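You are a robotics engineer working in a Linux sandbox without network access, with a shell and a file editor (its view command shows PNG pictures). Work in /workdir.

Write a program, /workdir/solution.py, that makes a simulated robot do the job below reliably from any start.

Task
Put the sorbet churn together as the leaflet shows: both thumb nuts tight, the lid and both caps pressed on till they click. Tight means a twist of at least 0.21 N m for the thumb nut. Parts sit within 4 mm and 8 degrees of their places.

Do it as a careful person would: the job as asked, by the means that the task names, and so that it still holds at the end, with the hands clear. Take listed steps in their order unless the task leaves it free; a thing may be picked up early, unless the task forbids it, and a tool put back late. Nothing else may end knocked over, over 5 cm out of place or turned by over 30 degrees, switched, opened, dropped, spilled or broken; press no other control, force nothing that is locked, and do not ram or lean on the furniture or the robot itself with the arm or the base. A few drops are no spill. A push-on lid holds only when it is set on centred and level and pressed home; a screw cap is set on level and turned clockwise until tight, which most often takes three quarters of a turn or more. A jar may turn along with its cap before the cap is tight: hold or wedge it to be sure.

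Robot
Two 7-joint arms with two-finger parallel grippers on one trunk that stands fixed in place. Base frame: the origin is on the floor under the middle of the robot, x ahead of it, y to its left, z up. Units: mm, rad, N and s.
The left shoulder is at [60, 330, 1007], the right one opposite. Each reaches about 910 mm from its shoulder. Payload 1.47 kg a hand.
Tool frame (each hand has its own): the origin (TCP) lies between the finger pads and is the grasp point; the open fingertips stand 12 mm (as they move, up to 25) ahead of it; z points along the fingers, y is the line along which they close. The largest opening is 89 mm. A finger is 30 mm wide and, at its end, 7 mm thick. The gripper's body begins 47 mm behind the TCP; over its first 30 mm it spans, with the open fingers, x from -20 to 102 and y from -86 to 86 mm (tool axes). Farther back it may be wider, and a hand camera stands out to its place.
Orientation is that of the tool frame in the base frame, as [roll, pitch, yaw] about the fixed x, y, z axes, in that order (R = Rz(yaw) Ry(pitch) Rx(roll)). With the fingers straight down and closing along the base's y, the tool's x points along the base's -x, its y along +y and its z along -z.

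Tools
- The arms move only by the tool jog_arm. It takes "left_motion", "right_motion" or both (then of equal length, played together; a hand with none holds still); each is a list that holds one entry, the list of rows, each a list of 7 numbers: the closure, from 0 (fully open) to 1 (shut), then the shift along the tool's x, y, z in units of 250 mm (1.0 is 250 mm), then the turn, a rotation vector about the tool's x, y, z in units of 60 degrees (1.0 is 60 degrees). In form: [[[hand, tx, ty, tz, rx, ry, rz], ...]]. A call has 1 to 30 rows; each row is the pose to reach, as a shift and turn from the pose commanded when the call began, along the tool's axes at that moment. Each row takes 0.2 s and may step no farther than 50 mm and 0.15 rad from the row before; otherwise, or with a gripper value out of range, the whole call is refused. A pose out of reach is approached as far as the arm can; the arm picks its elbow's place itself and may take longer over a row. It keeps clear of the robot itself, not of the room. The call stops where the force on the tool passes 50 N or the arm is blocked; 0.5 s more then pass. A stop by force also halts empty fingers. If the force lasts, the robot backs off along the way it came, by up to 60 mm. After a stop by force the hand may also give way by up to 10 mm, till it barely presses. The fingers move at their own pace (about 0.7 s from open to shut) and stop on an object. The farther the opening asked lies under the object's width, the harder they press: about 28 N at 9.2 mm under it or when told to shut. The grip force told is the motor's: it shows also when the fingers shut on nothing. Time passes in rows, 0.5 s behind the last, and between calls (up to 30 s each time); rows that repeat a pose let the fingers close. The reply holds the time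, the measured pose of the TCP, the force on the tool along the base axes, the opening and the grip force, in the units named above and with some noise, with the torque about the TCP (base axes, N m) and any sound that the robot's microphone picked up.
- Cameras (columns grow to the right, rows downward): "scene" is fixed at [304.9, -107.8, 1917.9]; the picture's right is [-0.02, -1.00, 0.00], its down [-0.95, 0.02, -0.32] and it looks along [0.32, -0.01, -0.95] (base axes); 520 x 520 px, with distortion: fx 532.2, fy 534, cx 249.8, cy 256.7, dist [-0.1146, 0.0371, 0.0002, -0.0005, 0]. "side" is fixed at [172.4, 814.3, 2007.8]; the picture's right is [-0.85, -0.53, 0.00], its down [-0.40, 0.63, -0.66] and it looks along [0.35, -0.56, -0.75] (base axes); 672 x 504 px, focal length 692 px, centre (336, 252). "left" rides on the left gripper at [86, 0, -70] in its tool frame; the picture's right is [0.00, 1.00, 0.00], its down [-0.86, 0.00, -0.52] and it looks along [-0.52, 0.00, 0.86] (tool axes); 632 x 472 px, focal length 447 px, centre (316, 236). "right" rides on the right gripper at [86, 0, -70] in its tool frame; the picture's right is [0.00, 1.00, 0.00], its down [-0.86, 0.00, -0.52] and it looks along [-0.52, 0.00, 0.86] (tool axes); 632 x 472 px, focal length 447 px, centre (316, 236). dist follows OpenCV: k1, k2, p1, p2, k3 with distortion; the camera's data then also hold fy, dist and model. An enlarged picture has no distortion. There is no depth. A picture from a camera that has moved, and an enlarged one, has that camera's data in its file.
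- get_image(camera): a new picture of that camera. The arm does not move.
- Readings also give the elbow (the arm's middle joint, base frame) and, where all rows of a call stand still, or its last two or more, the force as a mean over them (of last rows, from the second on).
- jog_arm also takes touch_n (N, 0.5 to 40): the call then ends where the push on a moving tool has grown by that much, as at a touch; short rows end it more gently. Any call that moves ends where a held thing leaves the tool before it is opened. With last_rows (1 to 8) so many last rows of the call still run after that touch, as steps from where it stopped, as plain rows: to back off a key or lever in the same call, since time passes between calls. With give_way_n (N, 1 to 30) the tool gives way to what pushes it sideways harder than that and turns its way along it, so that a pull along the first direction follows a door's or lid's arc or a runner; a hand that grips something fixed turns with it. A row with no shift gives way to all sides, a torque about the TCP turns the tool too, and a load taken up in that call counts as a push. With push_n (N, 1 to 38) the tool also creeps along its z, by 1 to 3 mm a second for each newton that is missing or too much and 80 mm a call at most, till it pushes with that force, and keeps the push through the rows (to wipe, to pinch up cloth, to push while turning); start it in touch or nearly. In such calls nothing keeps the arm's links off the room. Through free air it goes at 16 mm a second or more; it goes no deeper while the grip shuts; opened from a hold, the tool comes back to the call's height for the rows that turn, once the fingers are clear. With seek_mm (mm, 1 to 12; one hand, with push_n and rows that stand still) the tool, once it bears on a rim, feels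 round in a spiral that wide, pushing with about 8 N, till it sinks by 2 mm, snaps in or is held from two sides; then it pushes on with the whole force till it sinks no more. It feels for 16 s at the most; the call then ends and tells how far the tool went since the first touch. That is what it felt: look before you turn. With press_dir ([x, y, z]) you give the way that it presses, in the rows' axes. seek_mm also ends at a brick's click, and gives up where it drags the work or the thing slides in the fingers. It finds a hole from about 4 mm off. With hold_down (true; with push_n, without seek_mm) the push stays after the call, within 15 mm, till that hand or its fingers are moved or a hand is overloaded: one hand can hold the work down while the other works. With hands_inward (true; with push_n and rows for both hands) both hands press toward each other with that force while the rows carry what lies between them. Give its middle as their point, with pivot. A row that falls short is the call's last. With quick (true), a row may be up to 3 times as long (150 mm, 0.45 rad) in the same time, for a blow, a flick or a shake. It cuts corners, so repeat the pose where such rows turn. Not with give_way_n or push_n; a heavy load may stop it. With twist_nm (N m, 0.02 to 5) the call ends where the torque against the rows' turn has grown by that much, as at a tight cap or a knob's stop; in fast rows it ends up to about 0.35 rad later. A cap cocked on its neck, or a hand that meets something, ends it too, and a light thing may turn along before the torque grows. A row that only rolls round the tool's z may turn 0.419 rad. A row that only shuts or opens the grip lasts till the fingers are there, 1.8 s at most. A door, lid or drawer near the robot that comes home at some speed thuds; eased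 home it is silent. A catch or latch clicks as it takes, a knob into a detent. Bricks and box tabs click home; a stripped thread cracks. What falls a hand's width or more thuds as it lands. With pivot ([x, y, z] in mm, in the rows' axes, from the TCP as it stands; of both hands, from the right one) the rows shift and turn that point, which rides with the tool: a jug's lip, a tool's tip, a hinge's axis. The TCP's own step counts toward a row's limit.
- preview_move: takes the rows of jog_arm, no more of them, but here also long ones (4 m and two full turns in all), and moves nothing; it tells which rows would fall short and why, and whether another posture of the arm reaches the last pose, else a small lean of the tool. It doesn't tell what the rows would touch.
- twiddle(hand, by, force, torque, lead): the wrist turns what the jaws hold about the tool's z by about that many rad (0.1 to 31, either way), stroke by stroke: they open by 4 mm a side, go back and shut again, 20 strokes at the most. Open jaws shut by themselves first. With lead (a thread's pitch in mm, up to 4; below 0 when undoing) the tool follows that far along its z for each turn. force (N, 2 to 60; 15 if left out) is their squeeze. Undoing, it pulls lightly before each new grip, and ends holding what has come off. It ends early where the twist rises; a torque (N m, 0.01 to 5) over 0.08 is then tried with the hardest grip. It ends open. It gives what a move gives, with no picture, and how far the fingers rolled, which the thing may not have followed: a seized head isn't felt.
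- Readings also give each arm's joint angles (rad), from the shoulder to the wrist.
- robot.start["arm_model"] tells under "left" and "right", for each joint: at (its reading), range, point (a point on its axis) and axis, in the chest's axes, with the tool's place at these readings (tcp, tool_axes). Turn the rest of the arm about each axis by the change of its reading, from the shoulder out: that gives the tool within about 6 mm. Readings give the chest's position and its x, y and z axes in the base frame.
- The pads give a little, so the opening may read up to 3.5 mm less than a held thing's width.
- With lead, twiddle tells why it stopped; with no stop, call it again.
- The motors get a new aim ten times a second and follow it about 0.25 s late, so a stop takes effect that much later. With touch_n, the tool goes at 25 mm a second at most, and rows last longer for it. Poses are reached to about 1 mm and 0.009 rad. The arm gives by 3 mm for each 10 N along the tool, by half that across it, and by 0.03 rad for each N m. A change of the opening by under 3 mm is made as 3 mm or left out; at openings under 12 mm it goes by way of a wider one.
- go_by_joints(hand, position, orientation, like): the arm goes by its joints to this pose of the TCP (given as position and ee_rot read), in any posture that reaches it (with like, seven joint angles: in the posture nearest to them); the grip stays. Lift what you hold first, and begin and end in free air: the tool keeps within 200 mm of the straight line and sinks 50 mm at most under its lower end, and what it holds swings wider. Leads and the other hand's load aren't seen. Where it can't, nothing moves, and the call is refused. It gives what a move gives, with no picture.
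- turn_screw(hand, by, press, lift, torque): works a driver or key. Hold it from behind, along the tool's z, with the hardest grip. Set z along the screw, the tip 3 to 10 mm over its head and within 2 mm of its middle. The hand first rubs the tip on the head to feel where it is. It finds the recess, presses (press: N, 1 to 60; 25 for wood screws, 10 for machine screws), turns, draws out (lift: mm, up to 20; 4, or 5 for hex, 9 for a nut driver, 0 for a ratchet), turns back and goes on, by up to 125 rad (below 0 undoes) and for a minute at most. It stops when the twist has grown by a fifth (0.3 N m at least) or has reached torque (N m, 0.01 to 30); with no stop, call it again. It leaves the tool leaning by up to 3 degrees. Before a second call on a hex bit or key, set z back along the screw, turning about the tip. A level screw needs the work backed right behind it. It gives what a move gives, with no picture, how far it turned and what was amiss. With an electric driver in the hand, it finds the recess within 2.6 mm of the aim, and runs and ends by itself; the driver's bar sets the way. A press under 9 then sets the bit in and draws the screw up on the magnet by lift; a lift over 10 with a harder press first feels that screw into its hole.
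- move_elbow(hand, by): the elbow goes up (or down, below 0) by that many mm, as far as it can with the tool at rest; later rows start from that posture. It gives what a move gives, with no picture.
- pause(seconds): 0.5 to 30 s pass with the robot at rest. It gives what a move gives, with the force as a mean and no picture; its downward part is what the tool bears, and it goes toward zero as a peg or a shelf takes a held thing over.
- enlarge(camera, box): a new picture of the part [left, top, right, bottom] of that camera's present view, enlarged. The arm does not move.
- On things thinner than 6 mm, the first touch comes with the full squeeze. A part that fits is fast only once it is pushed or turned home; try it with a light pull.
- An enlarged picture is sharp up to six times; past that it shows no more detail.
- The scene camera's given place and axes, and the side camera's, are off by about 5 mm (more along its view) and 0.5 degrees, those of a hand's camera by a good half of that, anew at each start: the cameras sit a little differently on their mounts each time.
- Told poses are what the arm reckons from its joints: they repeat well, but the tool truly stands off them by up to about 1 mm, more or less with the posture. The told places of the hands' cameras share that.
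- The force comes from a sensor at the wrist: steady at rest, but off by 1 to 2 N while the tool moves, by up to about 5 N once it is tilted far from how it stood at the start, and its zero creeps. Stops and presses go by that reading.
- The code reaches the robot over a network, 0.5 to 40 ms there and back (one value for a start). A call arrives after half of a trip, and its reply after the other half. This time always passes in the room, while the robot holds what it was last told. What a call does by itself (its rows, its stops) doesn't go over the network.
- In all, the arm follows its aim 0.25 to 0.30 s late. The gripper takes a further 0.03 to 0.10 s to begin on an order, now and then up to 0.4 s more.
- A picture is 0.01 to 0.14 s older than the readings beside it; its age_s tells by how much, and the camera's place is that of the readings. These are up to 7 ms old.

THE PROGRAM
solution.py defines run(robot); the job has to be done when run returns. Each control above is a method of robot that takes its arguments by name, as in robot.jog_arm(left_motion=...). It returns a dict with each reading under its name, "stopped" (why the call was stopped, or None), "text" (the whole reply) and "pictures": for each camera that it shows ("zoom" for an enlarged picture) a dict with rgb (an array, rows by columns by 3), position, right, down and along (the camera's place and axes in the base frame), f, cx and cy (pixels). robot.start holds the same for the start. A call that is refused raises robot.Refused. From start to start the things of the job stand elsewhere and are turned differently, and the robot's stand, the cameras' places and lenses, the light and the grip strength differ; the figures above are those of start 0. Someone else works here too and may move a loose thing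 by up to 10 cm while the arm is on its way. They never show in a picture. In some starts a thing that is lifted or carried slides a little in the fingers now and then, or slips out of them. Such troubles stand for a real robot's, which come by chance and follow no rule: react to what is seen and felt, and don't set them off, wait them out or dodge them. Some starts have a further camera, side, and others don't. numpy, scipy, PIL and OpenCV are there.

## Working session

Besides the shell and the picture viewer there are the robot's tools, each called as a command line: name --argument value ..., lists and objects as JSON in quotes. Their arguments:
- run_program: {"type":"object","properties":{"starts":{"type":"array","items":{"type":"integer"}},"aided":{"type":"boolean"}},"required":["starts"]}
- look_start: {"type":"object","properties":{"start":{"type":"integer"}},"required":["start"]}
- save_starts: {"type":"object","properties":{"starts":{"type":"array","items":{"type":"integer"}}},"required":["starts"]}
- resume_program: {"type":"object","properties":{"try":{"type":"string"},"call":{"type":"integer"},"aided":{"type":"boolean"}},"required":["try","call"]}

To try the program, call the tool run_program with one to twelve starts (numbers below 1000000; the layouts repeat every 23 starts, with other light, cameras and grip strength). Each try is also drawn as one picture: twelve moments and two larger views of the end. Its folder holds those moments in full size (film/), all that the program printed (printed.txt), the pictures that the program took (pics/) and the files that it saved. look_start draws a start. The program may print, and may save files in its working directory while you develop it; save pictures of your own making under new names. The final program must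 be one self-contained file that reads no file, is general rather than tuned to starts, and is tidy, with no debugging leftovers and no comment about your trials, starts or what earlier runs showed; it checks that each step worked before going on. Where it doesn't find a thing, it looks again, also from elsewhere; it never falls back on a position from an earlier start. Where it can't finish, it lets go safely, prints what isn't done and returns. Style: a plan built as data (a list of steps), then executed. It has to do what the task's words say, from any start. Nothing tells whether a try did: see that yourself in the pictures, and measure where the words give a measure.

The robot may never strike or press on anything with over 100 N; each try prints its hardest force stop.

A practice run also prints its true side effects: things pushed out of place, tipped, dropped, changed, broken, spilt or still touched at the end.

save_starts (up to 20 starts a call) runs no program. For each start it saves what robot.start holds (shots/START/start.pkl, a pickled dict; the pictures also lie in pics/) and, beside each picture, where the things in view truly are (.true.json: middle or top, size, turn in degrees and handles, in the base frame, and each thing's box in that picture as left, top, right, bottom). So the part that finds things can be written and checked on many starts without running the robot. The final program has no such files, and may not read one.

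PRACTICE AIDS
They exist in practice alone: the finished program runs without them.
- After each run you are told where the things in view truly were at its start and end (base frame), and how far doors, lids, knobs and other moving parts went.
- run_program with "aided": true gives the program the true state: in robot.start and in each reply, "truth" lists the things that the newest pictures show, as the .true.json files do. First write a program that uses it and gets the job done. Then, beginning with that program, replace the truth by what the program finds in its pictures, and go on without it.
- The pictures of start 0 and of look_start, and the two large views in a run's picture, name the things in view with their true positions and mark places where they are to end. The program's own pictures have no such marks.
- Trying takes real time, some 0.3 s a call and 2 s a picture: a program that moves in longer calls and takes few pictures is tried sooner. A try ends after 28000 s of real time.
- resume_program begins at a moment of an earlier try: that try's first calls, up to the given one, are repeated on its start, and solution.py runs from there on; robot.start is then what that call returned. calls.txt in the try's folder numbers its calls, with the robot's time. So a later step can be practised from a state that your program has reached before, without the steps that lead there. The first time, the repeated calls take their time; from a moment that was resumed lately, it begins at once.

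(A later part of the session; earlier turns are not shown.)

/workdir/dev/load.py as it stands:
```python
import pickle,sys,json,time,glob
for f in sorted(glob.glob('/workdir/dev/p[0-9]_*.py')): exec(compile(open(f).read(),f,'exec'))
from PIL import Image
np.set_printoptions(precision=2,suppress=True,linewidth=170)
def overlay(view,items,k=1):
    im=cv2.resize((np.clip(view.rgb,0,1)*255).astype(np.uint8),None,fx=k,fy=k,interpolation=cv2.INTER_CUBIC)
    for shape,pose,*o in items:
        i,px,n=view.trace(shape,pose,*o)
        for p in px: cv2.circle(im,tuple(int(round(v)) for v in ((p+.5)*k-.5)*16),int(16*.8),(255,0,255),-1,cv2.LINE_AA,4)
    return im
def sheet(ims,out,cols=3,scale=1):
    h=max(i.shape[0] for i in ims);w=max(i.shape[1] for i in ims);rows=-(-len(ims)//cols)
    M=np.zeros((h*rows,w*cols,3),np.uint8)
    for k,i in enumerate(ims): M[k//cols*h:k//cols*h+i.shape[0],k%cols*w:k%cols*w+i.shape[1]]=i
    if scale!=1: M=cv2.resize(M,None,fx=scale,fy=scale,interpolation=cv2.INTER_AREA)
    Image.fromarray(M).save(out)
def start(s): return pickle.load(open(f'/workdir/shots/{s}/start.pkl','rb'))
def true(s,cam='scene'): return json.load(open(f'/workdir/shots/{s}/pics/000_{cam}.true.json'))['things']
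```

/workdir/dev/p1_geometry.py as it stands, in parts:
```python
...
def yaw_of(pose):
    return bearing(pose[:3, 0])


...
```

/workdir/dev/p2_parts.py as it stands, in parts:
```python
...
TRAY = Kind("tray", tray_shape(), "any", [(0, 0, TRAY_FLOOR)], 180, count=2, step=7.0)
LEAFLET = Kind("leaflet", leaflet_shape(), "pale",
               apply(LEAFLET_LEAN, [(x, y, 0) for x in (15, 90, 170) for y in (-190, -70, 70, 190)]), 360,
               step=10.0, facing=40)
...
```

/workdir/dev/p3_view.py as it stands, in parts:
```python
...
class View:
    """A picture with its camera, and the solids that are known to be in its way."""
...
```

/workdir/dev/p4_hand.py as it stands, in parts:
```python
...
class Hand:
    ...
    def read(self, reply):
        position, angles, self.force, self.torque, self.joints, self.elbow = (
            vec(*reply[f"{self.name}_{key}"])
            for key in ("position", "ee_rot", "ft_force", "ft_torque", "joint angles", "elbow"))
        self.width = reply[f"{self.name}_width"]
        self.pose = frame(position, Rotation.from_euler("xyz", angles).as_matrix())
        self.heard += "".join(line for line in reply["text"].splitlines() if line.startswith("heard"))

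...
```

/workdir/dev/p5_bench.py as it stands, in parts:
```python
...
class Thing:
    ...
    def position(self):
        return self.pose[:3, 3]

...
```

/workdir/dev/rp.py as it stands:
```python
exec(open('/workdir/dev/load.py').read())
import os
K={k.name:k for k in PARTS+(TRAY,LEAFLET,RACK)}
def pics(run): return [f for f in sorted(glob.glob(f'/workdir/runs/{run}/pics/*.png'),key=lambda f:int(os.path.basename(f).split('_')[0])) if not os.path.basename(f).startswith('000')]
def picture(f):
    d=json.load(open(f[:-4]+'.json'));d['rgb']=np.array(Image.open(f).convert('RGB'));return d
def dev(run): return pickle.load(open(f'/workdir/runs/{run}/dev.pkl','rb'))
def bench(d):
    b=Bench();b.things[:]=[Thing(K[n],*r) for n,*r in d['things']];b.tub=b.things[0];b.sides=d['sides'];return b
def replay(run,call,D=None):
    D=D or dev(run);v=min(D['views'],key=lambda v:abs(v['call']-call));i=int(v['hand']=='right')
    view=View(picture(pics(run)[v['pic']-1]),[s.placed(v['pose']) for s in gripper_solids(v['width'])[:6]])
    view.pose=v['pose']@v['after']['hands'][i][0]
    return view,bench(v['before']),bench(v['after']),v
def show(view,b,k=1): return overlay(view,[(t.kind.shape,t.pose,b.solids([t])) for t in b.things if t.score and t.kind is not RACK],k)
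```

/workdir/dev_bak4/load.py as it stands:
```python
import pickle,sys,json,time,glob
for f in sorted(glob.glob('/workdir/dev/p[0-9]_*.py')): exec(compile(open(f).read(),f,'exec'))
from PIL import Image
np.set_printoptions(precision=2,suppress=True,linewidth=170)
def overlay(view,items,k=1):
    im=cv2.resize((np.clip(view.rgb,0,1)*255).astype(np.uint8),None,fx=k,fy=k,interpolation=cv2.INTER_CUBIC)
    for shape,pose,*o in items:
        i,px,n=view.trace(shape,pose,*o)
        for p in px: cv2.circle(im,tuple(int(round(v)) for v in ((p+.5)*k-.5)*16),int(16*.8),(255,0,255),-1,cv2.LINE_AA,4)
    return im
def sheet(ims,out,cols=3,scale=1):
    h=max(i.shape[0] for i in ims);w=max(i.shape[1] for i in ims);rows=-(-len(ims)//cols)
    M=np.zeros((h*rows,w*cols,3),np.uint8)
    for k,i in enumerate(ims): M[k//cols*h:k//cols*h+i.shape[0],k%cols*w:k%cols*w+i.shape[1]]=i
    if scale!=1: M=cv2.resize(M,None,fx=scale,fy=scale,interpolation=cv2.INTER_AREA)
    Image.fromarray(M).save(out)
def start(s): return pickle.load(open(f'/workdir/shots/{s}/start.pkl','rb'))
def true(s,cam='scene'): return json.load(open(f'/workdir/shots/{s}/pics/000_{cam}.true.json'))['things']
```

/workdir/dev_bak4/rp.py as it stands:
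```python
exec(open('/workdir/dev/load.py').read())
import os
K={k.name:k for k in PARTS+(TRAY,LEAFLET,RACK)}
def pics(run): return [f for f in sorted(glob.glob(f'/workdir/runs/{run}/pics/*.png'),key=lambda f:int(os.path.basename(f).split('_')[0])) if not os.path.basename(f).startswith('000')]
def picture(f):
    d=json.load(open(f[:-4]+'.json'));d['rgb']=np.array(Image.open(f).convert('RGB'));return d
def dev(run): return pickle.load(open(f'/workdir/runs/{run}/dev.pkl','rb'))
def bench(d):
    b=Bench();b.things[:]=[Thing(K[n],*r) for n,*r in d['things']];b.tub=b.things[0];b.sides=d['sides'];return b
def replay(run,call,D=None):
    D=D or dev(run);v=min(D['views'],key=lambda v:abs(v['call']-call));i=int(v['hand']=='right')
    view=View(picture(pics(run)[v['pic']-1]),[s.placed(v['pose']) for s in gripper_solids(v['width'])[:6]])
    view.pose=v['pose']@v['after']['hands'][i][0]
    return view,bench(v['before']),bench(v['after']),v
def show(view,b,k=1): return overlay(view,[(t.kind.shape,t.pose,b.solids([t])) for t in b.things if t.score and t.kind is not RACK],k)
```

run_program --starts '[1,6,8,10,12,13,16,17,23,27,32,41]' --aided true

```text
start 1: the program ran to its end; ended at 1575 s after 780 calls; force stops 0; side effects: none; picture: runs/022_start1/film.png
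truly, at the start (base frame, mm): churn tub middle [758.0, 32.0, 818.0], turned 82.0 degrees; steel canister middle [724.0, -325.0, 794.0], turned -88.0 degrees; freezer pack middle [604.0, -169.0, 790.0], turned 2.0 degrees; freezer pack middle [606.0, -219.0, 790.0], turned 2.0 degrees; freezer pack middle [607.0, -269.0, 790.0], turned 2.0 degrees; freezer pack middle [609.0, -319.0, 790.0], turned 2.0 degrees; churn paddle middle [720.0, -200.0, 821.0], turned -88.0 degrees; cross bar middle [770.0, 310.0, 750.0], turned -90.0 degrees; crank middle [596.0, 296.0, 772.0], turned -90.0 degrees; wooden grip middle [643.0, 252.0, 762.0], turned -110.0 degrees; canister lid middle [660.0, 393.0, 755.0], turned 88.0 degrees; thumb nut middle [824.0, 253.0, 747.0], turned -38.0 degrees; thumb nut middle [699.0, 284.0, 751.0], turned -47.0 degrees; red hub cap middle [710.0, 202.0, 751.0], turned -90.0 degrees; green grip cap middle [648.0, 215.0, 751.0], turned -90.0 degrees; baking tray middle [688.0, 320.0, 746.0], turned -90.0 degrees
truly, at the end (base frame, mm): churn tub middle [625.0, 23.0, 818.0], turned 86.0 degrees; steel canister middle [625.0, 23.0, 804.0], turned -46.0 degrees; freezer pack middle [589.0, 64.0, 800.0], turned 41.0 degrees; freezer pack middle [667.0, 59.0, 800.0], turned 130.0 degrees; freezer pack middle [583.0, -13.0, 800.0], turned -48.0 degrees; freezer pack middle [661.0, -18.0, 800.0], turned 41.0 degrees; churn paddle middle [626.0, 23.0, 835.0], turned -92.0 degrees; cross bar middle [625.0, 23.0, 878.0], turned -94.0 degrees; crank middle [625.0, -2.0, 913.0], turned -92.0 degrees; wooden grip middle [624.0, -30.0, 912.0], turned -109.0 degrees; canister lid middle [625.0, 23.0, 859.0], turned 103.0 degrees; thumb nut middle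 [619.0, -65.0, 891.0], turned -100.0 degrees; thumb nut middle [631.0, 111.0, 891.0], turned -90.0 degrees; red hub cap middle [626.0, 23.0, 910.0], turned 160.0 degrees; green grip cap middle [624.0, -30.0, 939.0], turned -47.0 degrees
The churn is put together.

start 6: the program ran to its end; ended at 1522 s after 753 calls; force stops 0; side effects: none; picture: runs/022_start6/film.png
truly, at the start (base frame, mm): churn tub middle [644.0, -13.0, 818.0], turned 27.0 degrees; steel canister middle [813.0, -380.0, 794.0], turned -65.0 degrees; freezer pack middle [641.0, -285.0, 790.0], turned 25.0 degrees; freezer pack middle [662.0, -330.0, 790.0], turned 25.0 degrees; freezer pack middle [683.0, -375.0, 790.0], turned 25.0 degrees; freezer pack middle [705.0, -420.0, 790.0], turned 25.0 degrees; churn paddle middle [760.0, -267.0, 821.0], turned -65.0 degrees; cross bar middle [770.0, 260.0, 750.0], turned -90.0 degrees; crank middle [596.0, 246.0, 772.0], turned -90.0 degrees; wooden grip middle [820.0, 297.0, 758.0], turned -80.0 degrees; canister lid middle [660.0, 362.0, 755.0], turned -94.0 degrees; thumb nut middle [770.0, 398.0, 751.0], turned -60.0 degrees; thumb nut middle [698.0, 235.0, 751.0], turned 135.0 degrees; red hub cap middle [710.0, 152.0, 751.0], turned -90.0 degrees; green grip cap middle [648.0, 165.0, 751.0], turned -90.0 degrees
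truly, at the end (base frame, mm): churn tub middle [640.0, -10.0, 818.0], turned 86.0 degrees; steel canister middle [640.0, -10.0, 804.0], turned -8.0 degrees; freezer pack middle [676.0, -52.0, 800.0], turned 41.0 degrees; freezer pack middle [681.0, 26.0, 800.0], turned 130.0 degrees; freezer pack middle [598.0, -45.0, 800.0], turned 131.0 degrees; freezer pack middle [603.0, 30.0, 800.0], turned -139.0 degrees; churn paddle middle [640.0, -10.0, 835.0], turned -95.0 degrees; cross bar middle [640.0, -11.0, 878.0], turned -94.0 degrees; crank middle [638.0, -35.0, 913.0], turned -94.0 degrees; wooden grip middle [636.0, -62.0, 912.0], turned -101.0 degrees; canister lid middle [640.0, -10.0, 859.0], turned -84.0 degrees; thumb nut middle [634.0, -98.0, 891.0], turned 166.0 degrees; thumb nut middle [645.0, 78.0, 891.0], turned 63.0 degrees; red hub cap middle [640.0, -10.0, 910.0], turned -34.0 degrees; green grip cap middle [636.0, -64.0, 939.0], turned -65.0 degrees
The churn is put together.

start 8: the program ran to its end; ended at 1493 s after 729 calls; force stops 0; side effects: none; picture: runs/022_start8/film.png
truly, at the start (base frame, mm): churn tub middle [702.0, -26.0, 818.0], turned -171.0 degrees; steel canister middle [725.0, -400.0, 794.0], turned -100.0 degrees; freezer pack middle [638.0, -223.0, 790.0], turned -10.0 degrees; freezer pack middle [630.0, -272.0, 790.0], turned -10.0 degrees; freezer pack middle [622.0, -322.0, 790.0], turned -10.0 degrees; freezer pack middle [614.0, -371.0, 790.0], turned -10.0 degrees; churn paddle middle [746.0, -277.0, 821.0], turned -100.0 degrees; cross bar middle [770.0, 260.0, 750.0], turned -90.0 degrees; crank middle [596.0, 246.0, 772.0], turned -90.0 degrees; wooden grip middle [848.0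, 211.0, 758.0], turned 104.0 degrees; canister lid middle [672.0, 298.0, 755.0], turned -177.0 degrees; thumb nut middle [842.0, 265.0, 747.0], turned -73.0 degrees; thumb nut middle [636.0, 389.0, 751.0], turned 52.0 degrees; red hub cap middle [710.0, 152.0, 751.0], turned -90.0 degrees; green grip cap middle [648.0, 165.0, 751.0], turned -90.0 degrees
truly, at the end (base frame, mm): churn tub middle [658.0, -29.0, 818.0], turned -90.0 degrees; steel canister middle [659.0, -30.0, 804.0], turned -39.0 degrees; freezer pack middle [619.0, 8.0, 800.0], turned -135.0 degrees; freezer pack middle [696.0, 10.0, 800.0], turned -45.0 degrees; freezer pack middle [619.0, -67.0, 800.0], turned -45.0 degrees; freezer pack middle [697.0, -68.0, 800.0], turned 44.0 degrees; churn paddle middle [659.0, -29.0, 835.0], turned -90.0 degrees; cross bar middle [658.0, -29.0, 878.0], turned -90.0 degrees; crank middle [659.0, -54.0, 913.0], turned -90.0 degrees; wooden grip middle [659.0, -82.0, 912.0], turned 104.0 degrees; canister lid middle [659.0, -30.0, 859.0], turned 153.0 degrees; thumb nut middle [658.0, -117.0, 891.0], turned -128.0 degrees; thumb nut middle [659.0, 59.0, 891.0], turned 87.0 degrees; red hub cap middle [659.0, -29.0, 910.0], turned -31.0 degrees; green grip cap middle [659.0, -82.0, 939.0], turned -119.0 degrees
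The churn is put together.

start 10: the program ran to its end; ended at 1533 s after 760 calls; force stops 0; side effects: none; picture: runs/022_start10/film.png
truly, at the start (base frame, mm): churn tub middle [633.0, -137.0, 818.0], turned -173.0 degrees; steel canister middle [741.0, -469.0, 794.0], turned -77.0 degrees; freezer pack middle [593.0, -339.0, 790.0], turned 13.0 degrees; freezer pack middle [604.0, -387.0, 790.0], turned 13.0 degrees; freezer pack middle [615.0, -436.0, 790.0], turned 13.0 degrees; freezer pack middle [626.0, -485.0, 790.0], turned 13.0 degrees; churn paddle middle [713.0, -347.0, 821.0], turned -77.0 degrees; cross bar middle [770.0, 160.0, 750.0], turned -90.0 degrees; crank middle [858.0, 136.0, 768.0], turned -92.0 degrees; wooden grip middle [845.0, 206.0, 758.0], turned 128.0 degrees; canister lid middle [653.0, 268.0, 755.0], turned 178.0 degrees; thumb nut middle [617.0, 174.0, 751.0], turned -32.0 degrees; thumb nut middle [678.0, 111.0, 751.0], turned -22.0 degrees; red hub cap middle [710.0, 52.0, 751.0], turned -90.0 degrees; green grip cap middle [648.0, 65.0, 751.0], turned -90.0 degrees; baking tray middle [679.0, -422.0, 753.0], turned -77.0 degrees
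truly, at the end (base frame, mm): churn tub middle [617.0, -142.0, 818.0], turned 110.0 degrees; steel canister middle [618.0, -142.0, 804.0], turned -103.0 degrees; freezer pack middle [667.0, -165.0, 800.0], turned 64.0 degrees; freezer pack middle [594.0, -192.0, 800.0], turned -25.0 degrees; freezer pack middle [641.0, -93.0, 800.0], turned 155.0 degrees; freezer pack middle [568.0, -118.0, 800.0], turned 64.0 degrees; churn paddle middle [618.0, -142.0, 835.0], turned -71.0 degrees; cross bar middle [618.0, -142.0, 878.0], turned -70.0 degrees; crank middle [627.0, -166.0, 913.0], turned -70.0 degrees; wooden grip middle [636.0, -192.0, 912.0], turned 118.0 degrees; canister lid middle [618.0, -142.0, 859.0], turned 93.0 degrees; thumb nut middle [588.0, -59.0, 891.0], turned -80.0 degrees; thumb nut middle [647.0, -225.0, 891.0], turned -71.0 degrees; red hub cap middle [618.0, -142.0, 910.0], turned -127.0 degrees; green grip cap middle [636.0, -193.0, 939.0], turned -100.0 degrees
The churn is put together.

start 12: the program ran to its end; ended at 1546 s after 761 calls; force stops 0; side effects: none; picture: runs/022_start12/film.png
truly, at the start (base frame, mm): churn tub middle [682.0, 43.0, 818.0], turned -157.0 degrees; steel canister middle [721.0, -318.0, 794.0], turned -89.0 degrees; freezer pack middle [603.0, -160.0, 790.0], turned 1.0 degrees; freezer pack middle [604.0, -210.0, 790.0], turned 1.0 degrees; freezer pack middle [605.0, -260.0, 790.0], turned 1.0 degrees; freezer pack middle [606.0, -310.0, 790.0], turned 1.0 degrees; churn paddle middle [719.0, -193.0, 821.0], turned -89.0 degrees; cross bar middle [770.0, 310.0, 750.0], turned -90.0 degrees; crank middle [596.0, 296.0, 772.0], turned -90.0 degrees; wooden grip middle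 [653.0, 310.0, 762.0], turned -90.0 degrees; canister lid middle [653.0, 416.0, 755.0], turned -156.0 degrees; thumb nut middle [853.0, 337.0, 747.0], turned -88.0 degrees; thumb nut middle [710.0, 260.0, 751.0], turned -90.0 degrees; red hub cap middle [710.0, 202.0, 751.0], turned -90.0 degrees; green grip cap middle [648.0, 215.0, 751.0], turned -90.0 degrees
truly, at the end (base frame, mm): churn tub middle [624.0, 29.0, 818.0], turned -91.0 degrees; steel canister middle [625.0, 28.0, 804.0], turned -30.0 degrees; freezer pack middle [662.0, -10.0, 800.0], turned -137.0 degrees; freezer pack middle [587.0, 69.0, 800.0], turned -136.0 degrees; freezer pack middle [584.0, -10.0, 800.0], turned -46.0 degrees; freezer pack middle [663.0, 68.0, 800.0], turned -47.0 degrees; churn paddle middle [625.0, 29.0, 835.0], turned -88.0 degrees; cross bar middle [625.0, 29.0, 878.0], turned -91.0 degrees; crank middle [626.0, 4.0, 913.0], turned -88.0 degrees; wooden grip middle [628.0, -24.0, 912.0], turned -51.0 degrees; canister lid middle [625.0, 28.0, 859.0], turned 114.0 degrees; thumb nut middle [622.0, -59.0, 891.0], turned -143.0 degrees; thumb nut middle [626.0, 117.0, 891.0], turned -160.0 degrees; red hub cap middle [625.0, 29.0, 910.0], turned 178.0 degrees; green grip cap middle [627.0, -25.0, 939.0], turned -43.0 degrees
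The churn is put together.

start 13: the program ran to its end; ended at 1536 s after 761 calls; force stops 0; side effects: none; picture: runs/022_start13/film.png
truly, at the start (base frame, mm): churn tub middle [654.0, -131.0, 818.0], turned -171.0 degrees; steel canister middle [733.0, -469.0, 794.0], turned -93.0 degrees; freezer pack middle [627.0, -303.0, 790.0], turned -3.0 degrees; freezer pack middle [624.0, -353.0, 790.0], turned -3.0 degrees; freezer pack middle [621.0, -403.0, 790.0], turned -3.0 degrees; freezer pack middle [619.0, -453.0, 790.0], turned -3.0 degrees; churn paddle middle [740.0, -344.0, 821.0], turned -93.0 degrees; cross bar middle [770.0, 160.0, 750.0], turned -90.0 degrees; crank middle [596.0, 146.0, 772.0], turned -90.0 degrees; wooden grip middle [642.0, 120.0, 762.0], turned 163.0 degrees; canister lid middle [620.0, 266.0, 755.0], turned 91.0 degrees; thumb nut middle [682.0, 183.0, 751.0], turned 1.0 degrees; thumb nut middle [855.0, 198.0, 747.0], turned 176.0 degrees; red hub cap middle [710.0, 52.0, 751.0], turned -90.0 degrees; green grip cap middle [648.0, 65.0, 751.0], turned -90.0 degrees
truly, at the end (base frame, mm): churn tub middle [636.0, -119.0, 818.0], turned 118.0 degrees; steel canister middle [637.0, -119.0, 804.0], turned -111.0 degrees; freezer pack middle [652.0, -66.0, 800.0], turned -17.0 degrees; freezer pack middle [689.0, -135.0, 800.0], turned -107.0 degrees; freezer pack middle [621.0, -172.0, 800.0], turned 163.0 degrees; freezer pack middle [583.0, -103.0, 800.0], turned 72.0 degrees; churn paddle middle [637.0, -119.0, 835.0], turned -62.0 degrees; cross bar middle [636.0, -119.0, 878.0], turned -62.0 degrees; crank middle [649.0, -141.0, 913.0], turned -62.0 degrees; wooden grip middle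 [663.0, -166.0, 912.0], turned 126.0 degrees; canister lid middle [637.0, -119.0, 859.0], turned -4.0 degrees; thumb nut middle [595.0, -42.0, 891.0], turned -31.0 degrees; thumb nut middle [678.0, -197.0, 891.0], turned 149.0 degrees; red hub cap middle [637.0, -119.0, 910.0], turned -33.0 degrees; green grip cap middle [663.0, -166.0, 939.0], turned -107.0 degrees
The churn is put together.

start 16: the program ran to its end; ended at 2132 s after 903 calls; force stops 0; side effects: none; picture: runs/022_start16/film.png
truly, at the start (base frame, mm): churn tub middle [699.0, -80.0, 818.0], turned 89.0 degrees; steel canister middle [751.0, -423.0, 794.0], turned -80.0 degrees; freezer pack middle [611.0, -284.0, 790.0], turned 10.0 degrees; freezer pack middle [620.0, -334.0, 790.0], turned 10.0 degrees; freezer pack middle [628.0, -383.0, 790.0], turned 10.0 degrees; freezer pack middle [636.0, -432.0, 790.0], turned 10.0 degrees; churn paddle middle [730.0, -300.0, 821.0], turned -80.0 degrees; cross bar middle [773.0, 203.0, 750.0], turned -88.0 degrees; crank middle [600.0, 181.0, 772.0], turned -88.0 degrees; wooden grip middle [640.0, 221.0, 762.0], turned 129.0 degrees; canister lid middle [679.0, 299.0, 755.0], turned -88.0 degrees; thumb nut middle [690.0, 153.0, 751.0], turned 46.0 degrees; thumb nut middle [598.0, 302.0, 751.0], turned 76.0 degrees; red hub cap middle [718.0, 92.0, 751.0], turned -88.0 degrees; green grip cap middle [655.0, 103.0, 751.0], turned -88.0 degrees
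truly, at the end (base frame, mm): churn tub middle [642.0, -53.0, 818.0], turned 92.0 degrees; steel canister middle [641.0, -53.0, 804.0], turned -15.0 degrees; freezer pack middle [682.0, -90.0, 800.0], turned 47.0 degrees; freezer pack middle [604.0, -93.0, 800.0], turned 138.0 degrees; freezer pack middle [679.0, -14.0, 800.0], turned 137.0 degrees; freezer pack middle [601.0, -17.0, 800.0], turned -133.0 degrees; churn paddle middle [640.0, -52.0, 835.0], turned -89.0 degrees; cross bar middle [641.0, -53.0, 878.0], turned -88.0 degrees; crank middle [641.0, -78.0, 913.0], turned -89.0 degrees; wooden grip middle [641.0, -105.0, 912.0], turned 158.0 degrees; canister lid middle [641.0, -53.0, 859.0], turned -116.0 degrees; thumb nut middle [638.0, 34.0, 891.0], turned 15.0 degrees; thumb nut middle [645.0, -141.0, 891.0], turned 89.0 degrees; red hub cap middle [641.0, -53.0, 910.0], turned -90.0 degrees; green grip cap middle [641.0, -106.0, 939.0], turned -71.0 degrees
The churn is put together.

start 17: the program ran to its end; ended at 1496 s after 749 calls; force stops 0; side effects: none; picture: runs/022_start17/film.png
truly, at the start (base frame, mm): churn tub middle [730.0, -9.0, 818.0], turned -87.0 degrees; steel canister middle [725.0, -386.0, 794.0], turned -95.0 degrees; freezer pack middle [623.0, -217.0, 790.0], turned -5.0 degrees; freezer pack middle [619.0, -266.0, 790.0], turned -5.0 degrees; freezer pack middle [615.0, -316.0, 790.0], turned -5.0 degrees; freezer pack middle [611.0, -366.0, 790.0], turned -5.0 degrees; churn paddle middle [735.0, -261.0, 821.0], turned -95.0 degrees; cross bar middle [770.0, 260.0, 750.0], turned -90.0 degrees; crank middle [642.0, 239.0, 772.0], turned 84.0 degrees; wooden grip middle [706.0,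 284.0, 762.0], turned -164.0 degrees; canister lid middle [624.0, 373.0, 755.0], turned 123.0 degrees; thumb nut middle [856.0, 322.0, 747.0], turned 141.0 degrees; thumb nut middle [710.0, 210.0, 751.0], turned -90.0 degrees; red hub cap middle [710.0, 152.0, 751.0], turned -90.0 degrees; green grip cap middle [648.0, 165.0, 751.0], turned -90.0 degrees
truly, at the end (base frame, mm): churn tub middle [661.0, -21.0, 818.0], turned -92.0 degrees; steel canister middle [662.0, -21.0, 804.0], turned -37.0 degrees; freezer pack middle [625.0, 19.0, 800.0], turned -137.0 degrees; freezer pack middle [702.0, 16.0, 800.0], turned -47.0 degrees; freezer pack middle [621.0, -58.0, 800.0], turned -47.0 degrees; freezer pack middle [699.0, -61.0, 800.0], turned 42.0 degrees; churn paddle middle [661.0, -22.0, 835.0], turned -92.0 degrees; cross bar middle [662.0, -21.0, 878.0], turned -92.0 degrees; crank middle [663.0, 3.0, 913.0], turned 88.0 degrees; wooden grip middle [663.0, 30.0, 912.0], turned 124.0 degrees; canister lid middle [662.0, -21.0, 859.0], turned 151.0 degrees; thumb nut middle [658.0, -109.0, 891.0], turned 69.0 degrees; thumb nut middle [665.0, 67.0, 891.0], turned -122.0 degrees; red hub cap middle [661.0, -22.0, 910.0], turned -47.0 degrees; green grip cap middle [664.0, 32.0, 939.0], turned -92.0 degrees
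The churn is put together.

start 23: the program ran to its end; ended at 2516 s after 1266 calls; force stops 0; side effects: none; picture: runs/022_start23/film.png
truly, at the start (base frame, mm): churn tub middle [627.0, -128.0, 818.0], turned -148.0 degrees; steel canister middle [749.0, -482.0, 794.0], turned -94.0 degrees; freezer pack middle [645.0, -314.0, 790.0], turned -4.0 degrees; freezer pack middle [642.0, -364.0, 790.0], turned -4.0 degrees; freezer pack middle [639.0, -414.0, 790.0], turned -4.0 degrees; freezer pack middle [635.0, -464.0, 790.0], turned -4.0 degrees; churn paddle middle [758.0, -357.0, 821.0], turned -94.0 degrees; cross bar middle [770.0, 160.0, 750.0], turned -90.0 degrees; crank middle [598.0, 121.0, 772.0], turned -115.0 degrees; wooden grip middle [678.0, 125.0, 762.0], turned 126.0 degrees; canister lid middle [657.0, 259.0, 755.0], turned 63.0 degrees; thumb nut middle [710.0, 170.0, 751.0], turned -90.0 degrees; thumb nut middle [852.0, 209.0, 747.0], turned -135.0 degrees; red hub cap middle [710.0, 52.0, 751.0], turned -90.0 degrees; green grip cap middle [648.0, 65.0, 751.0], turned -90.0 degrees
truly, at the end (base frame, mm): churn tub middle [610.0, -105.0, 818.0], turned -90.0 degrees; steel canister middle [611.0, -104.0, 804.0], turned -19.0 degrees; freezer pack middle [571.0, -144.0, 800.0], turned -45.0 degrees; freezer pack middle [572.0, -66.0, 800.0], turned 45.0 degrees; freezer pack middle [648.0, -145.0, 800.0], turned -135.0 degrees; freezer pack middle [650.0, -67.0, 800.0], turned 134.0 degrees; churn paddle middle [611.0, -105.0, 835.0], turned -120.0 degrees; cross bar middle [610.0, -104.0, 878.0], turned -90.0 degrees; crank middle [598.0, -126.0, 913.0], turned -121.0 degrees; wooden grip middle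 [583.0, -149.0, 912.0], turned 68.0 degrees; canister lid middle [611.0, -104.0, 859.0], turned -24.0 degrees; thumb nut middle [611.0, -17.0, 891.0], turned -160.0 degrees; thumb nut middle [610.0, -193.0, 891.0], turned -179.0 degrees; red hub cap middle [611.0, -105.0, 910.0], turned -165.0 degrees; green grip cap middle [751.0, -340.0, 751.0], turned -140.0 degrees
green cap pressed onto the pin: the green grip cap does not go in
green cap pressed onto the pin: the green grip cap does not go in
green cap pressed onto the pin: the green grip cap does not go in
green cap pressed onto the pin: the tub is seen somewhere else each time
green cap pressed onto the pin: the green grip cap does not go in
Not done: green cap pressed onto the pin

start 27: the program ran to its end; ended at 1506 s after 759 calls; force stops 0; side effects: none; picture: runs/022_start27/film.png
truly, at the start (base frame, mm): churn tub middle [758.0, 13.0, 818.0], turned 177.0 degrees; steel canister middle [714.0, -353.0, 794.0], turned -97.0 degrees; freezer pack middle [620.0, -179.0, 790.0], turned -7.0 degrees; freezer pack middle [614.0, -229.0, 790.0], turned -7.0 degrees; freezer pack middle [608.0, -278.0, 790.0], turned -7.0 degrees; freezer pack middle [601.0, -328.0, 790.0], turned -7.0 degrees; churn paddle middle [730.0, -229.0, 821.0], turned -97.0 degrees; cross bar middle [770.0, 303.0, 750.0], turned -86.0 degrees; crank middle [597.0, 276.0, 772.0], turned -86.0 degrees; wooden grip middle [645.0, 270.0, 762.0], turned -173.0 degrees; canister lid middle [641.0, 405.0, 755.0], turned 133.0 degrees; thumb nut middle [858.0, 260.0, 747.0], turned 80.0 degrees; thumb nut middle [706.0, 243.0, 751.0], turned -72.0 degrees; red hub cap middle [717.0, 191.0, 751.0],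 turned -86.0 degrees; green grip cap middle [654.0, 199.0, 751.0], turned -86.0 degrees; baking tray middle [672.0, -287.0, 753.0], turned -97.0 degrees
truly, at the end (base frame, mm): churn tub middle [648.0, 8.0, 818.0], turned 101.0 degrees; steel canister middle [649.0, 7.0, 804.0], turned -55.0 degrees; freezer pack middle [602.0, 37.0, 800.0], turned -122.0 degrees; freezer pack middle [680.0, 53.0, 800.0], turned -33.0 degrees; freezer pack middle [619.0, -38.0, 800.0], turned -34.0 degrees; freezer pack middle [694.0, -23.0, 800.0], turned 59.0 degrees; churn paddle middle [648.0, 8.0, 835.0], turned -79.0 degrees; cross bar middle [649.0, 8.0, 878.0], turned -79.0 degrees; crank middle [654.0, -17.0, 913.0], turned -79.0 degrees; wooden grip middle [659.0, -44.0, 912.0], turned 108.0 degrees; canister lid middle [649.0, 7.0, 859.0], turned 35.0 degrees; thumb nut middle [665.0, -79.0, 891.0], turned -7.0 degrees; thumb nut middle [631.0, 94.0, 891.0], turned -66.0 degrees; red hub cap middle [649.0, 7.0, 910.0], turned 165.0 degrees; green grip cap middle [659.0, -45.0, 939.0], turned -46.0 degrees
The churn is put together.

start 32: the program ran to its end; ended at 2307 s after 904 calls; force stops 0; side effects: none; picture: runs/022_start32/film.png
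truly, at the start (base frame, mm): churn tub middle [717.0, -195.0, 818.0], turned -176.0 degrees; steel canister middle [789.0, -516.0, 794.0], turned -71.0 degrees; freezer pack middle [627.0, -403.0, 790.0], turned 19.0 degrees; freezer pack middle [644.0, -450.0, 790.0], turned 19.0 degrees; freezer pack middle [660.0, -498.0, 790.0], turned 19.0 degrees; freezer pack middle [677.0, -545.0, 790.0], turned 19.0 degrees; churn paddle middle [747.0, -398.0, 821.0], turned -71.0 degrees; cross bar middle [792.0, 118.0, 750.0], turned -87.0 degrees; crank middle [609.0, 127.0, 772.0], turned -100.0 degrees; wooden grip middle [620.0, 237.0, 762.0], turned -115.0 degrees; canister lid middle [696.0, 213.0, 755.0], turned -87.0 degrees; thumb nut middle [733.0, 75.0, 751.0], turned -66.0 degrees; thumb nut middle [777.0, 254.0, 751.0], turned -42.0 degrees; red hub cap middle [738.0, 7.0, 751.0], turned -87.0 degrees; green grip cap middle [676.0, 16.0, 751.0], turned -87.0 degrees; baking tray middle [722.0, -476.0, 753.0], turned -71.0 degrees
truly, at the end (base frame, mm): churn tub middle [635.0, -120.0, 818.0], turned 111.0 degrees; steel canister middle [636.0, -120.0, 804.0], turned -79.0 degrees; freezer pack middle [686.0, -142.0, 800.0], turned 66.0 degrees; freezer pack middle [612.0, -169.0, 800.0], turned 156.0 degrees; freezer pack middle [658.0, -70.0, 800.0], turned 156.0 degrees; freezer pack middle [585.0, -98.0, 800.0], turned -115.0 degrees; churn paddle middle [636.0, -120.0, 835.0], turned -69.0 degrees; cross bar middle [635.0, -120.0, 878.0], turned -69.0 degrees; crank middle [609.0, 127.0, 772.0], turned -100.0 degrees; wooden grip middle [621.0, 238.0, 762.0], turned -115.0 degrees; canister lid middle [636.0, -120.0, 859.0], turned -154.0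 degrees; thumb nut middle [604.0, -37.0, 891.0], turned -113.0 degrees; thumb nut middle [666.0, -202.0, 891.0], turned -61.0 degrees; red hub cap middle [739.0, 7.0, 751.0], turned -87.0 degrees; green grip cap middle [677.0, 16.0, 751.0], turned -87.0 degrees
crank onto the paddle: the fingers met something beside the crank
crank onto the paddle: the fingers met something beside the crank
crank onto the paddle: the fingers met something beside the crank
crank onto the paddle: the fingers met something beside the crank
crank onto the paddle: the fingers met something beside the crank
Not done: crank onto the paddle; red cap pressed onto the hub; wooden grip onto the pin; green cap pressed onto the pin

start 41: the program ran to its end; ended at 1632 s after 783 calls; force stops 0; side effects: none; picture: runs/022_start41/film.png
truly, at the start (base frame, mm): churn tub middle [697.0, 32.0, 818.0], turned 170.0 degrees; steel canister middle [783.0, -326.0, 794.0], turned -74.0 degrees; freezer pack middle [629.0, -203.0, 790.0], turned 16.0 degrees; freezer pack middle [643.0, -251.0, 790.0], turned 16.0 degrees; freezer pack middle [656.0, -299.0, 790.0], turned 16.0 degrees; freezer pack middle [670.0, -348.0, 790.0], turned 16.0 degrees; churn paddle middle [750.0, -206.0, 821.0], turned -74.0 degrees; cross bar middle [770.0, 310.0, 750.0], turned -90.0 degrees; crank middle [609.0, 306.0, 772.0], turned 174.0 degrees; wooden grip middle [659.0, 254.0, 762.0], turned -130.0 degrees; canister lid middle [616.0, 410.0, 755.0], turned 34.0 degrees; thumb nut middle [849.0, 277.0, 747.0], turned -71.0 degrees; thumb nut middle [710.0, 260.0, 751.0], turned -90.0 degrees; red hub cap middle [710.0, 202.0, 751.0], turned -90.0 degrees; green grip cap middle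 [648.0, 215.0, 751.0], turned -90.0 degrees; baking tray middle [719.0, -282.0, 753.0], turned -74.0 degrees
truly, at the end (base frame, mm): churn tub middle [641.0, 12.0, 818.0], turned 101.0 degrees; steel canister middle [641.0, 12.0, 804.0], turned -18.0 degrees; freezer pack middle [672.0, 57.0, 800.0], turned 146.0 degrees; freezer pack middle [687.0, -18.0, 800.0], turned 56.0 degrees; freezer pack middle [611.0, -33.0, 800.0], turned 146.0 degrees; freezer pack middle [596.0, 42.0, 800.0], turned 56.0 degrees; churn paddle middle [642.0, 11.0, 835.0], turned -78.0 degrees; cross bar middle [641.0, 12.0, 878.0], turned -79.0 degrees; crank middle [637.0, 36.0, 913.0], turned 102.0 degrees; wooden grip middle [632.0, 63.0, 912.0], turned 152.0 degrees; canister lid middle [641.0, 12.0, 859.0], turned -69.0 degrees; thumb nut middle [658.0, -75.0, 891.0], turned -113.0 degrees; thumb nut middle [624.0, 98.0, 891.0], turned -167.0 degrees; red hub cap middle [642.0, 12.0, 910.0], turned 161.0 degrees; green grip cap middle [631.0, 64.0, 939.0], turned -167.0 degrees
freezer pack 4 into its slot: the freezer pack slipped out of the jaws
The churn is put together.
```

```bash
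cd /workdir/runs; awk '/WOODEN GRIP ONTO/{p=1} p' 022_start23/log.txt | grep -v "plan\|move_elbow\|touch" | cut -c1-140 | head -48; echo; awk '/CRANK ONTO/{p=1} p' 022_start32/log.txt | grep -v "move_elbow" | cut -c1-200 | head -14
```

```text
 1514 #738 WOODEN GRIP ONTO THE PIN (real 3042s cpu 290)
 1547 #756    in grip0 0.96 by [ 0.3  0.3 -0.  -0.  -0.  -0.7] err[-0.2  0.6  0.8]
 1547 #756    grabbed w 21.6 f [-1.3 -0.1  0.5] 0
 1554 #762    in grip 0.85 by [ 0. -0.  0.  0.  0.  0.] err[0.7 0.4 0.3] T2
 1554 #762       refit crank 0.00 by [0. 0. 0. 0. 0. 0.] err[ 0.1 -5.3  0.8] yaw-0.5 T2
 1554 #762       peg [0. 0. 0.]
 1561 #766    sink True off [-0.1  0.1  0.9] f [ 0.3 -0.2  0.1]
 1563 #769    in grip 0.91 by [-0. -0. -0.  0.  0.  0.] err[-0.3  0.1  0.7] T2
 1566 #770       press 8 {} [ 608.5 -164.1  985.8] [-2.  -0.7  7.8]
 1615 #807    sink False off [ 1.2 -1.3 46.3] f [ 0.  -0.5  1. ]
 1615 #807    insert False off [ 1.2 -1.3 46.3] [ 608.4 -164.   985.8] h-3 t24 w 21.6
 1618 #811    in grip 0.90 by [ 0. -0.  0.  0.  0. -0.] err[-0.1  0.5  0.7] T2
 1618 #811       refit crank 0.44 by [ 0.7  0.2 -0.  -0.2  0.4 -0. ] err[ 0.2 -4.7  0.9] yaw-1.6 T2
 1618 #811       peg [-0.  0.  0.]
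 1624 #815    sink True off [-0.  -0.  -0.3] f [0.  0.1 0.1]
 1627 #818    in grip 0.88 by [ 0.  0.  0.  0. -0.  0.] err[0.1 0.3 0.9] T2
 1629 #819       press 8 {} [ 610.2 -163.6  985.9] [-2.4 -1.4  8.5]
 1665 #843    sink True off [0.1 2.9 0.3] f [0.5 0.3 0.6]
 1665 #843    insert True off [0.1 2.9 0.3] [ 608.6 -159.2  940. ] h-3 t24 w 21.6
 1668 #847       refit wooden grip 0.66 by [ 0.7 -0.2  0.   0.4 -0.2 -0. ] err[ 0.3 -0.2  0.7] T2
 1668 #847 GREEN CAP PRESSED ONTO THE PIN (real 3318s cpu 299)
 1680 #852       refit tub 0.92 by [-1.7 -0.5 -0.  -0.  -0.  -0.1] err[-1.2 -1.1  0. ] yaw-0.8
 1700 #865    in grip0 0.50 by [-1.1  0.1  0.   0.   0.  -0.3] err[-1.7 -0.5 -2.8]
 1700 #865    grabbed w 20.9 f [-1.5 -1.   5.3] 0
 1707 #871    in grip 0.96 by [ 0.3  0.  -0.5  0.  -4.6 -0. ] err[-1.9 -1.3 -4.1] T1
 1707 #871       refit tub 0.84 by [ 2.1  0.4  0.   0.   0.  -0.2] err[ 0.9 -0.7  0. ] yaw-1.0
 1707 #871       refit crank 0.00 by [0. 0. 0. 0. 0. 0.] err[ 1.3 -5.1  0.9] yaw-1.7 T2
 1707 #871       peg [-0.  0.  0.]
 1713 #875    sink True off [ 0.6 -0.3  0.2] f [ 0.4  0.3 -0.3]
 1715 #876    sink True off [0.3 0.2 5.4] f [ 0.5 -0.5  0.9]
 1717 #877       press 12 {} [ 614.5 -160.8  968.7] [-2.1 -1.3 12.1]
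 1718 #878       press 18 {} [ 615.4 -160.3  967.8] [-2.2 -0.4 17.3]
 1720 #879       press 24 {} [ 616.2 -157.1  964.5] [-1.7  2.6 21.7]
 1724 #883    insert False off [ 0.3  1.8 -3.3] [ 613.4 -159.1  960.4] h42 t14 w 20.9
 1730 #889    in grip 0.04 by [ 0.  0.  0.  0. -0. -0.] err[-2.5 -0.9 -6.3] T24
 1730 #889       refit crank 0.00 by [0. 0. 0. 0. 0. 0.] err[ 1.9 -5.1  0.9] yaw1.5 T2
 1730 #889       peg [ 0. -0.  0.]
 1736 #893    sink True off [ 0.4 -0.5  0.5] f [-0.3  0.4  0.4]
 1738 #894    sink True off [ 1.2 -0.   2.9] f [-0.2  0.3  1.1]
 1740 #895       press 12 {} [ 615.2 -160.5  965.6] [-1.   1.6 11. ]
 1742 #896       press 18 {} [ 616.8 -159.3  964.3] [-0.6  2.4 17.8]
 1743 #897       press 24 {} [ 616.6 -159.4  958.4] [ 0.4  2.3 18.1]
 1747 #901    insert False off [ 2.2  2.3 -5.4] [ 615.2 -159.3  958.4] h27 t14 w 20.9
 1749 #902    TROUBLE the green grip cap does not go in
 1765 #909    in grip 0.84 by [-3.6 -0.   1.  -0.   6.4  0. ] err[-5.7 -0.1 -6.9] T47
 1769 #912    in grip 0.80 by [ 0. -0.  0.  0. -0.  0.] err[-3.9  1.9 -7.4] T41
 1818 #937       seek 9s tray:0.90 tray:1.00
 1818 #937       seek 0s p cap:0.73[ 0.3 -2.   0.3]

 1761 #698 CRANK ONTO THE PADDLE (real 3581s cpu 673)
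 1774 #708       seek 8s tray:1.00r tray:1.00
 1774 #708       seek 8s tray:1.00r tray:1.00
 1774 #708       seek 4s tub:0.75[-0.4  0.4  0.2] yaw0.2
 1774 #708       seek 5s tub:0.75[-0.4  0.4  0.2] yaw0.2
 1774 #708       seek 6s crank:0.68[-1.9  1.3 -4. ] yaw-0.2
 1774 #708       seek 6s crank:0.68[-1.9  1.3 -4. ] yaw-0.2
 1774 #708     39s tub:0.75[-0.4  0.4  0.2] yaw0.2 lid:0.92[-0.5  0.   0.3] s bar:0.94[-0.5  0.2  0.2] yaw0.3  pack:1.00[-0.3  0.1 -0.2] yaw-0.1  pack:0.98[ 0.1 -0.6 -0.3] yaw0.0  pack:1.00[-0.7  0.6 
 1774 #708    plan 0.6s right [611.4 152.4 773.6] h80 t18 open40 at[0. 0.] margin48 berth10.0 score0.68 err[-1.9  1.3 -4. ] yaw-0.2
 1822 #715    plan 0.3s right [612.  151.1 773.5] h80 t18 open40 at[0. 0.] margin48 berth10.0 score0.75 err[-1.2 -0.  -4. ] yaw0.1
 1829 #719    plan 0.3s right [611.9 150.4 773.6] h80 t18 open40 at[0. 0.] margin49 berth10.0 score0.71 err[-1.3 -0.8 -4. ] yaw0.2
 1836 #723       touch [612.4 150.6 778.8] [-0.9  0.4  0.5]
 1836 #723    TROUBLE the fingers met something beside the crank
 1887 #752       seek 8s tray:1.00r tray:1.00
```

```bash
cd /workdir/runs; for r in 16 32 1; do echo $r; grep -E "^ *[0-9]+ #[0-9]+ [A-Z]{3}" 022_start$r/log.txt | awk '{printf "%s:%s%s ",$1,substr($3,1,5),substr($4,1,3)}'; echo; done; grep -c LOST 022_*/log.txt | tr '\n' ' '
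```

```text
16
0:FINDTHE 7:CALIBTHE 93:LOOKAT 135:DRAWTHE 210:CHECKTHE 257:CANISINT 363:FREEZPAC 473:FREEZPAC 580:FREEZPAC 686:FREEZPAC 785:PADDLINT 888:LIDPRE 992:CROSSBAR 1110:LEFTTHU 1386:RIGHTTHU 1668:RIGHTTHU 1719:LEFTTHU 1766:CRANKONT 1878:REDCAP 1965:WOODEGRI 2044:GREENCAP 2128:HANDSCLE 2132:END(re 
32
0:FINDTHE 8:CALIBTHE 78:LOOKAT 127:DRAWTHE 206:CHECKTHE 255:CANISINT 361:FREEZPAC 480:FREEZPAC 586:FREEZPAC 692:FREEZPAC 791:PADDLINT 892:LIDPRE 991:CROSSBAR 1085:LEFTTHU 1365:RIGHTTHU 1654:RIGHTTHU 1706:LEFTTHU 1761:CRANKONT 2307:HANDSCLE 2307:END(re 
1
0:FINDTHE 7:CALIBTHE 81:LOOKAT 126:DRAWTHE 193:CHECKTHE 255:CANISINT 313:FREEZPAC 378:FREEZPAC 442:FREEZPAC 498:FREEZPAC 552:PADDLINT 607:LIDPRE 690:CROSSBAR 740:LEFTTHU 991:RIGHTTHU 1237:RIGHTTHU 1291:LEFTTHU 1341:CRANKONT 1395:REDCAP 1474:WOODEGRI 1521:GREENCAP 1571:HANDSCLE 1575:END(re 
022_start1/log.txt:2 022_start10/log.txt:2 022_start12/log.txt:1 022_start13/log.txt:2 022_start16/log.txt:1 022_start17/log.txt:1 022_start23/log.txt:6 022_start27/log.txt:2 022_start32/log.txt:1 022_start41/log.txt:1 022_start6/log.txt:0 022_start8/log.txt:0 
```

```bash
cd /workdir/dev; cat > t.py <<'EOF'
exec(open('/workdir/dev/rp.py').read())
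for r in (1,6,8,10,12,13,16,17,23,27,32,41):
    D=dev(f'022_start{r}');S=D['states'];ks=sorted(S)
    out=[]
    for k in (ks[1],ks[3],ks[-1]):
        b=bench(S[k][1]);out.append(' '.join(f"{t.kind.name[:2]}{t.position[:2].round().astype(int)}{yaw_of(t.pose):.0f} {t.score:.2f}{'r'*t.rough}" if t.pose is not None else 'none' for t in b.things if t.kind in (TRAY,)))
    print(r,' || '.join(out))
ims=[]
for r in (16,23,32):
    D=dev(f'022_start{r}');S=D['states'];b=bench(S[sorted(S)[3]][1])
    P=[p for p in pics(f'022_start{r}') if 'scene' in p][0];v=View(picture(P))
    ims.append(overlay(v,[(t.kind.shape,t.pose) for t in b.things if t.kind in (TRAY,LEAFLET) and t.pose is not None])[100:400])
sheet(ims,'/tmp/a.png',3)
EOF
python3 t.py; grep -h LOST ../runs/022_*/log.txt | cut -c10-80 | awk '{$1="";print}' | sort | uniq -c
```

```text
1 tr[697 322]90 0.70r tr[1040  190]101 0.98r || tr[689 322]90 0.96 tr[ 673 -267]92 0.99 || tr[689 322]90 1.00 tr[ 672 -266]92 0.92
6 tr[686 266]90 0.97r tr[870 691]90 1.00r || tr[689 271]90 1.00 tr[ 744 -348]116 1.00 || tr[688 271]90 1.00 tr[ 744 -346]116 1.00
8 tr[694 274]90 0.90r tr[ 692 -318]80 0.85r || tr[689 271]90 1.00 tr[ 687 -333]81 1.00 || tr[688 275]90 0.88 tr[ 688 -333]81 1.00
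10 tr[1037  -30]84 0.98r tr[675 158]90 0.75r || tr[ 678 -424]103 1.00 tr[688 170]90 1.00 || tr[ 678 -422]103 0.99 tr[687 170]90 1.00
12 tr[690 326]89 0.79r tr[1027  203]89 0.95r || tr[688 319]90 1.00 tr[ 671 -258]91 1.00 || tr[688 320]90 0.99 tr[ 671 -259]91 1.00
13 tr[681 177]90 0.73r tr[1027   50]79 0.89r || tr[690 169]90 1.00 tr[ 685 -407]87 1.00 || tr[689 170]90 1.00 tr[ 688 -408]87 1.00
16 tr[682 202]92 0.85r tr[1024  -21]86 0.88r || tr[ 693 -374]99 1.00 tr[1024  -21]86 0.88r || tr[ 691 -374]99 1.00 tr[1024  -21]86 0.88r
17 tr[1040  230]110 0.74r tr[ 676 -315]86 0.78r || tr[689 269]90 1.00 tr[ 680 -323]85 1.00 || tr[688 271]90 1.00 tr[ 681 -321]85 1.00
23 tr[1018   21]84 0.91r tr[ 689 -406]85 0.66r || tr[1023    3]85 0.88 tr[ 705 -420]86 0.99 || tr[1039  171]85 0.86r tr[ 705 -420]86 1.00r
27 tr[1020  206]86 0.93r tr[679 283]94 0.66r || tr[ 758 -296]83 0.77 tr[685 307]94 1.00 || tr[ 758 -296]83 0.77 tr[687 308]94 1.00
32 tr[1011   66]2 1.00r tr[ 721 -466]109 0.75r || tr[1011   66]2 1.00r tr[ 723 -476]109 1.00 || tr[1011   66]2 1.00r tr[ 723 -475]109 1.00r
41 tr[644 348]0 0.72r tr[ 701 -279]106 0.72r || tr[687 321]90 1.00 tr[ 721 -283]106 0.99 || tr[687 321]90 0.98 tr[ 720 -282]105 1.00
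      1  LOST ['canister']
      1  LOST ['crank']
      3  LOST ['freezer pack']
      1  LOST ['lid']
      2  LOST ['red hub cap']
      1  LOST ['thumb nut']
      8  LOST ['tub']
      1  LOST ['wooden grip']
      1  ['red hub cap']
```

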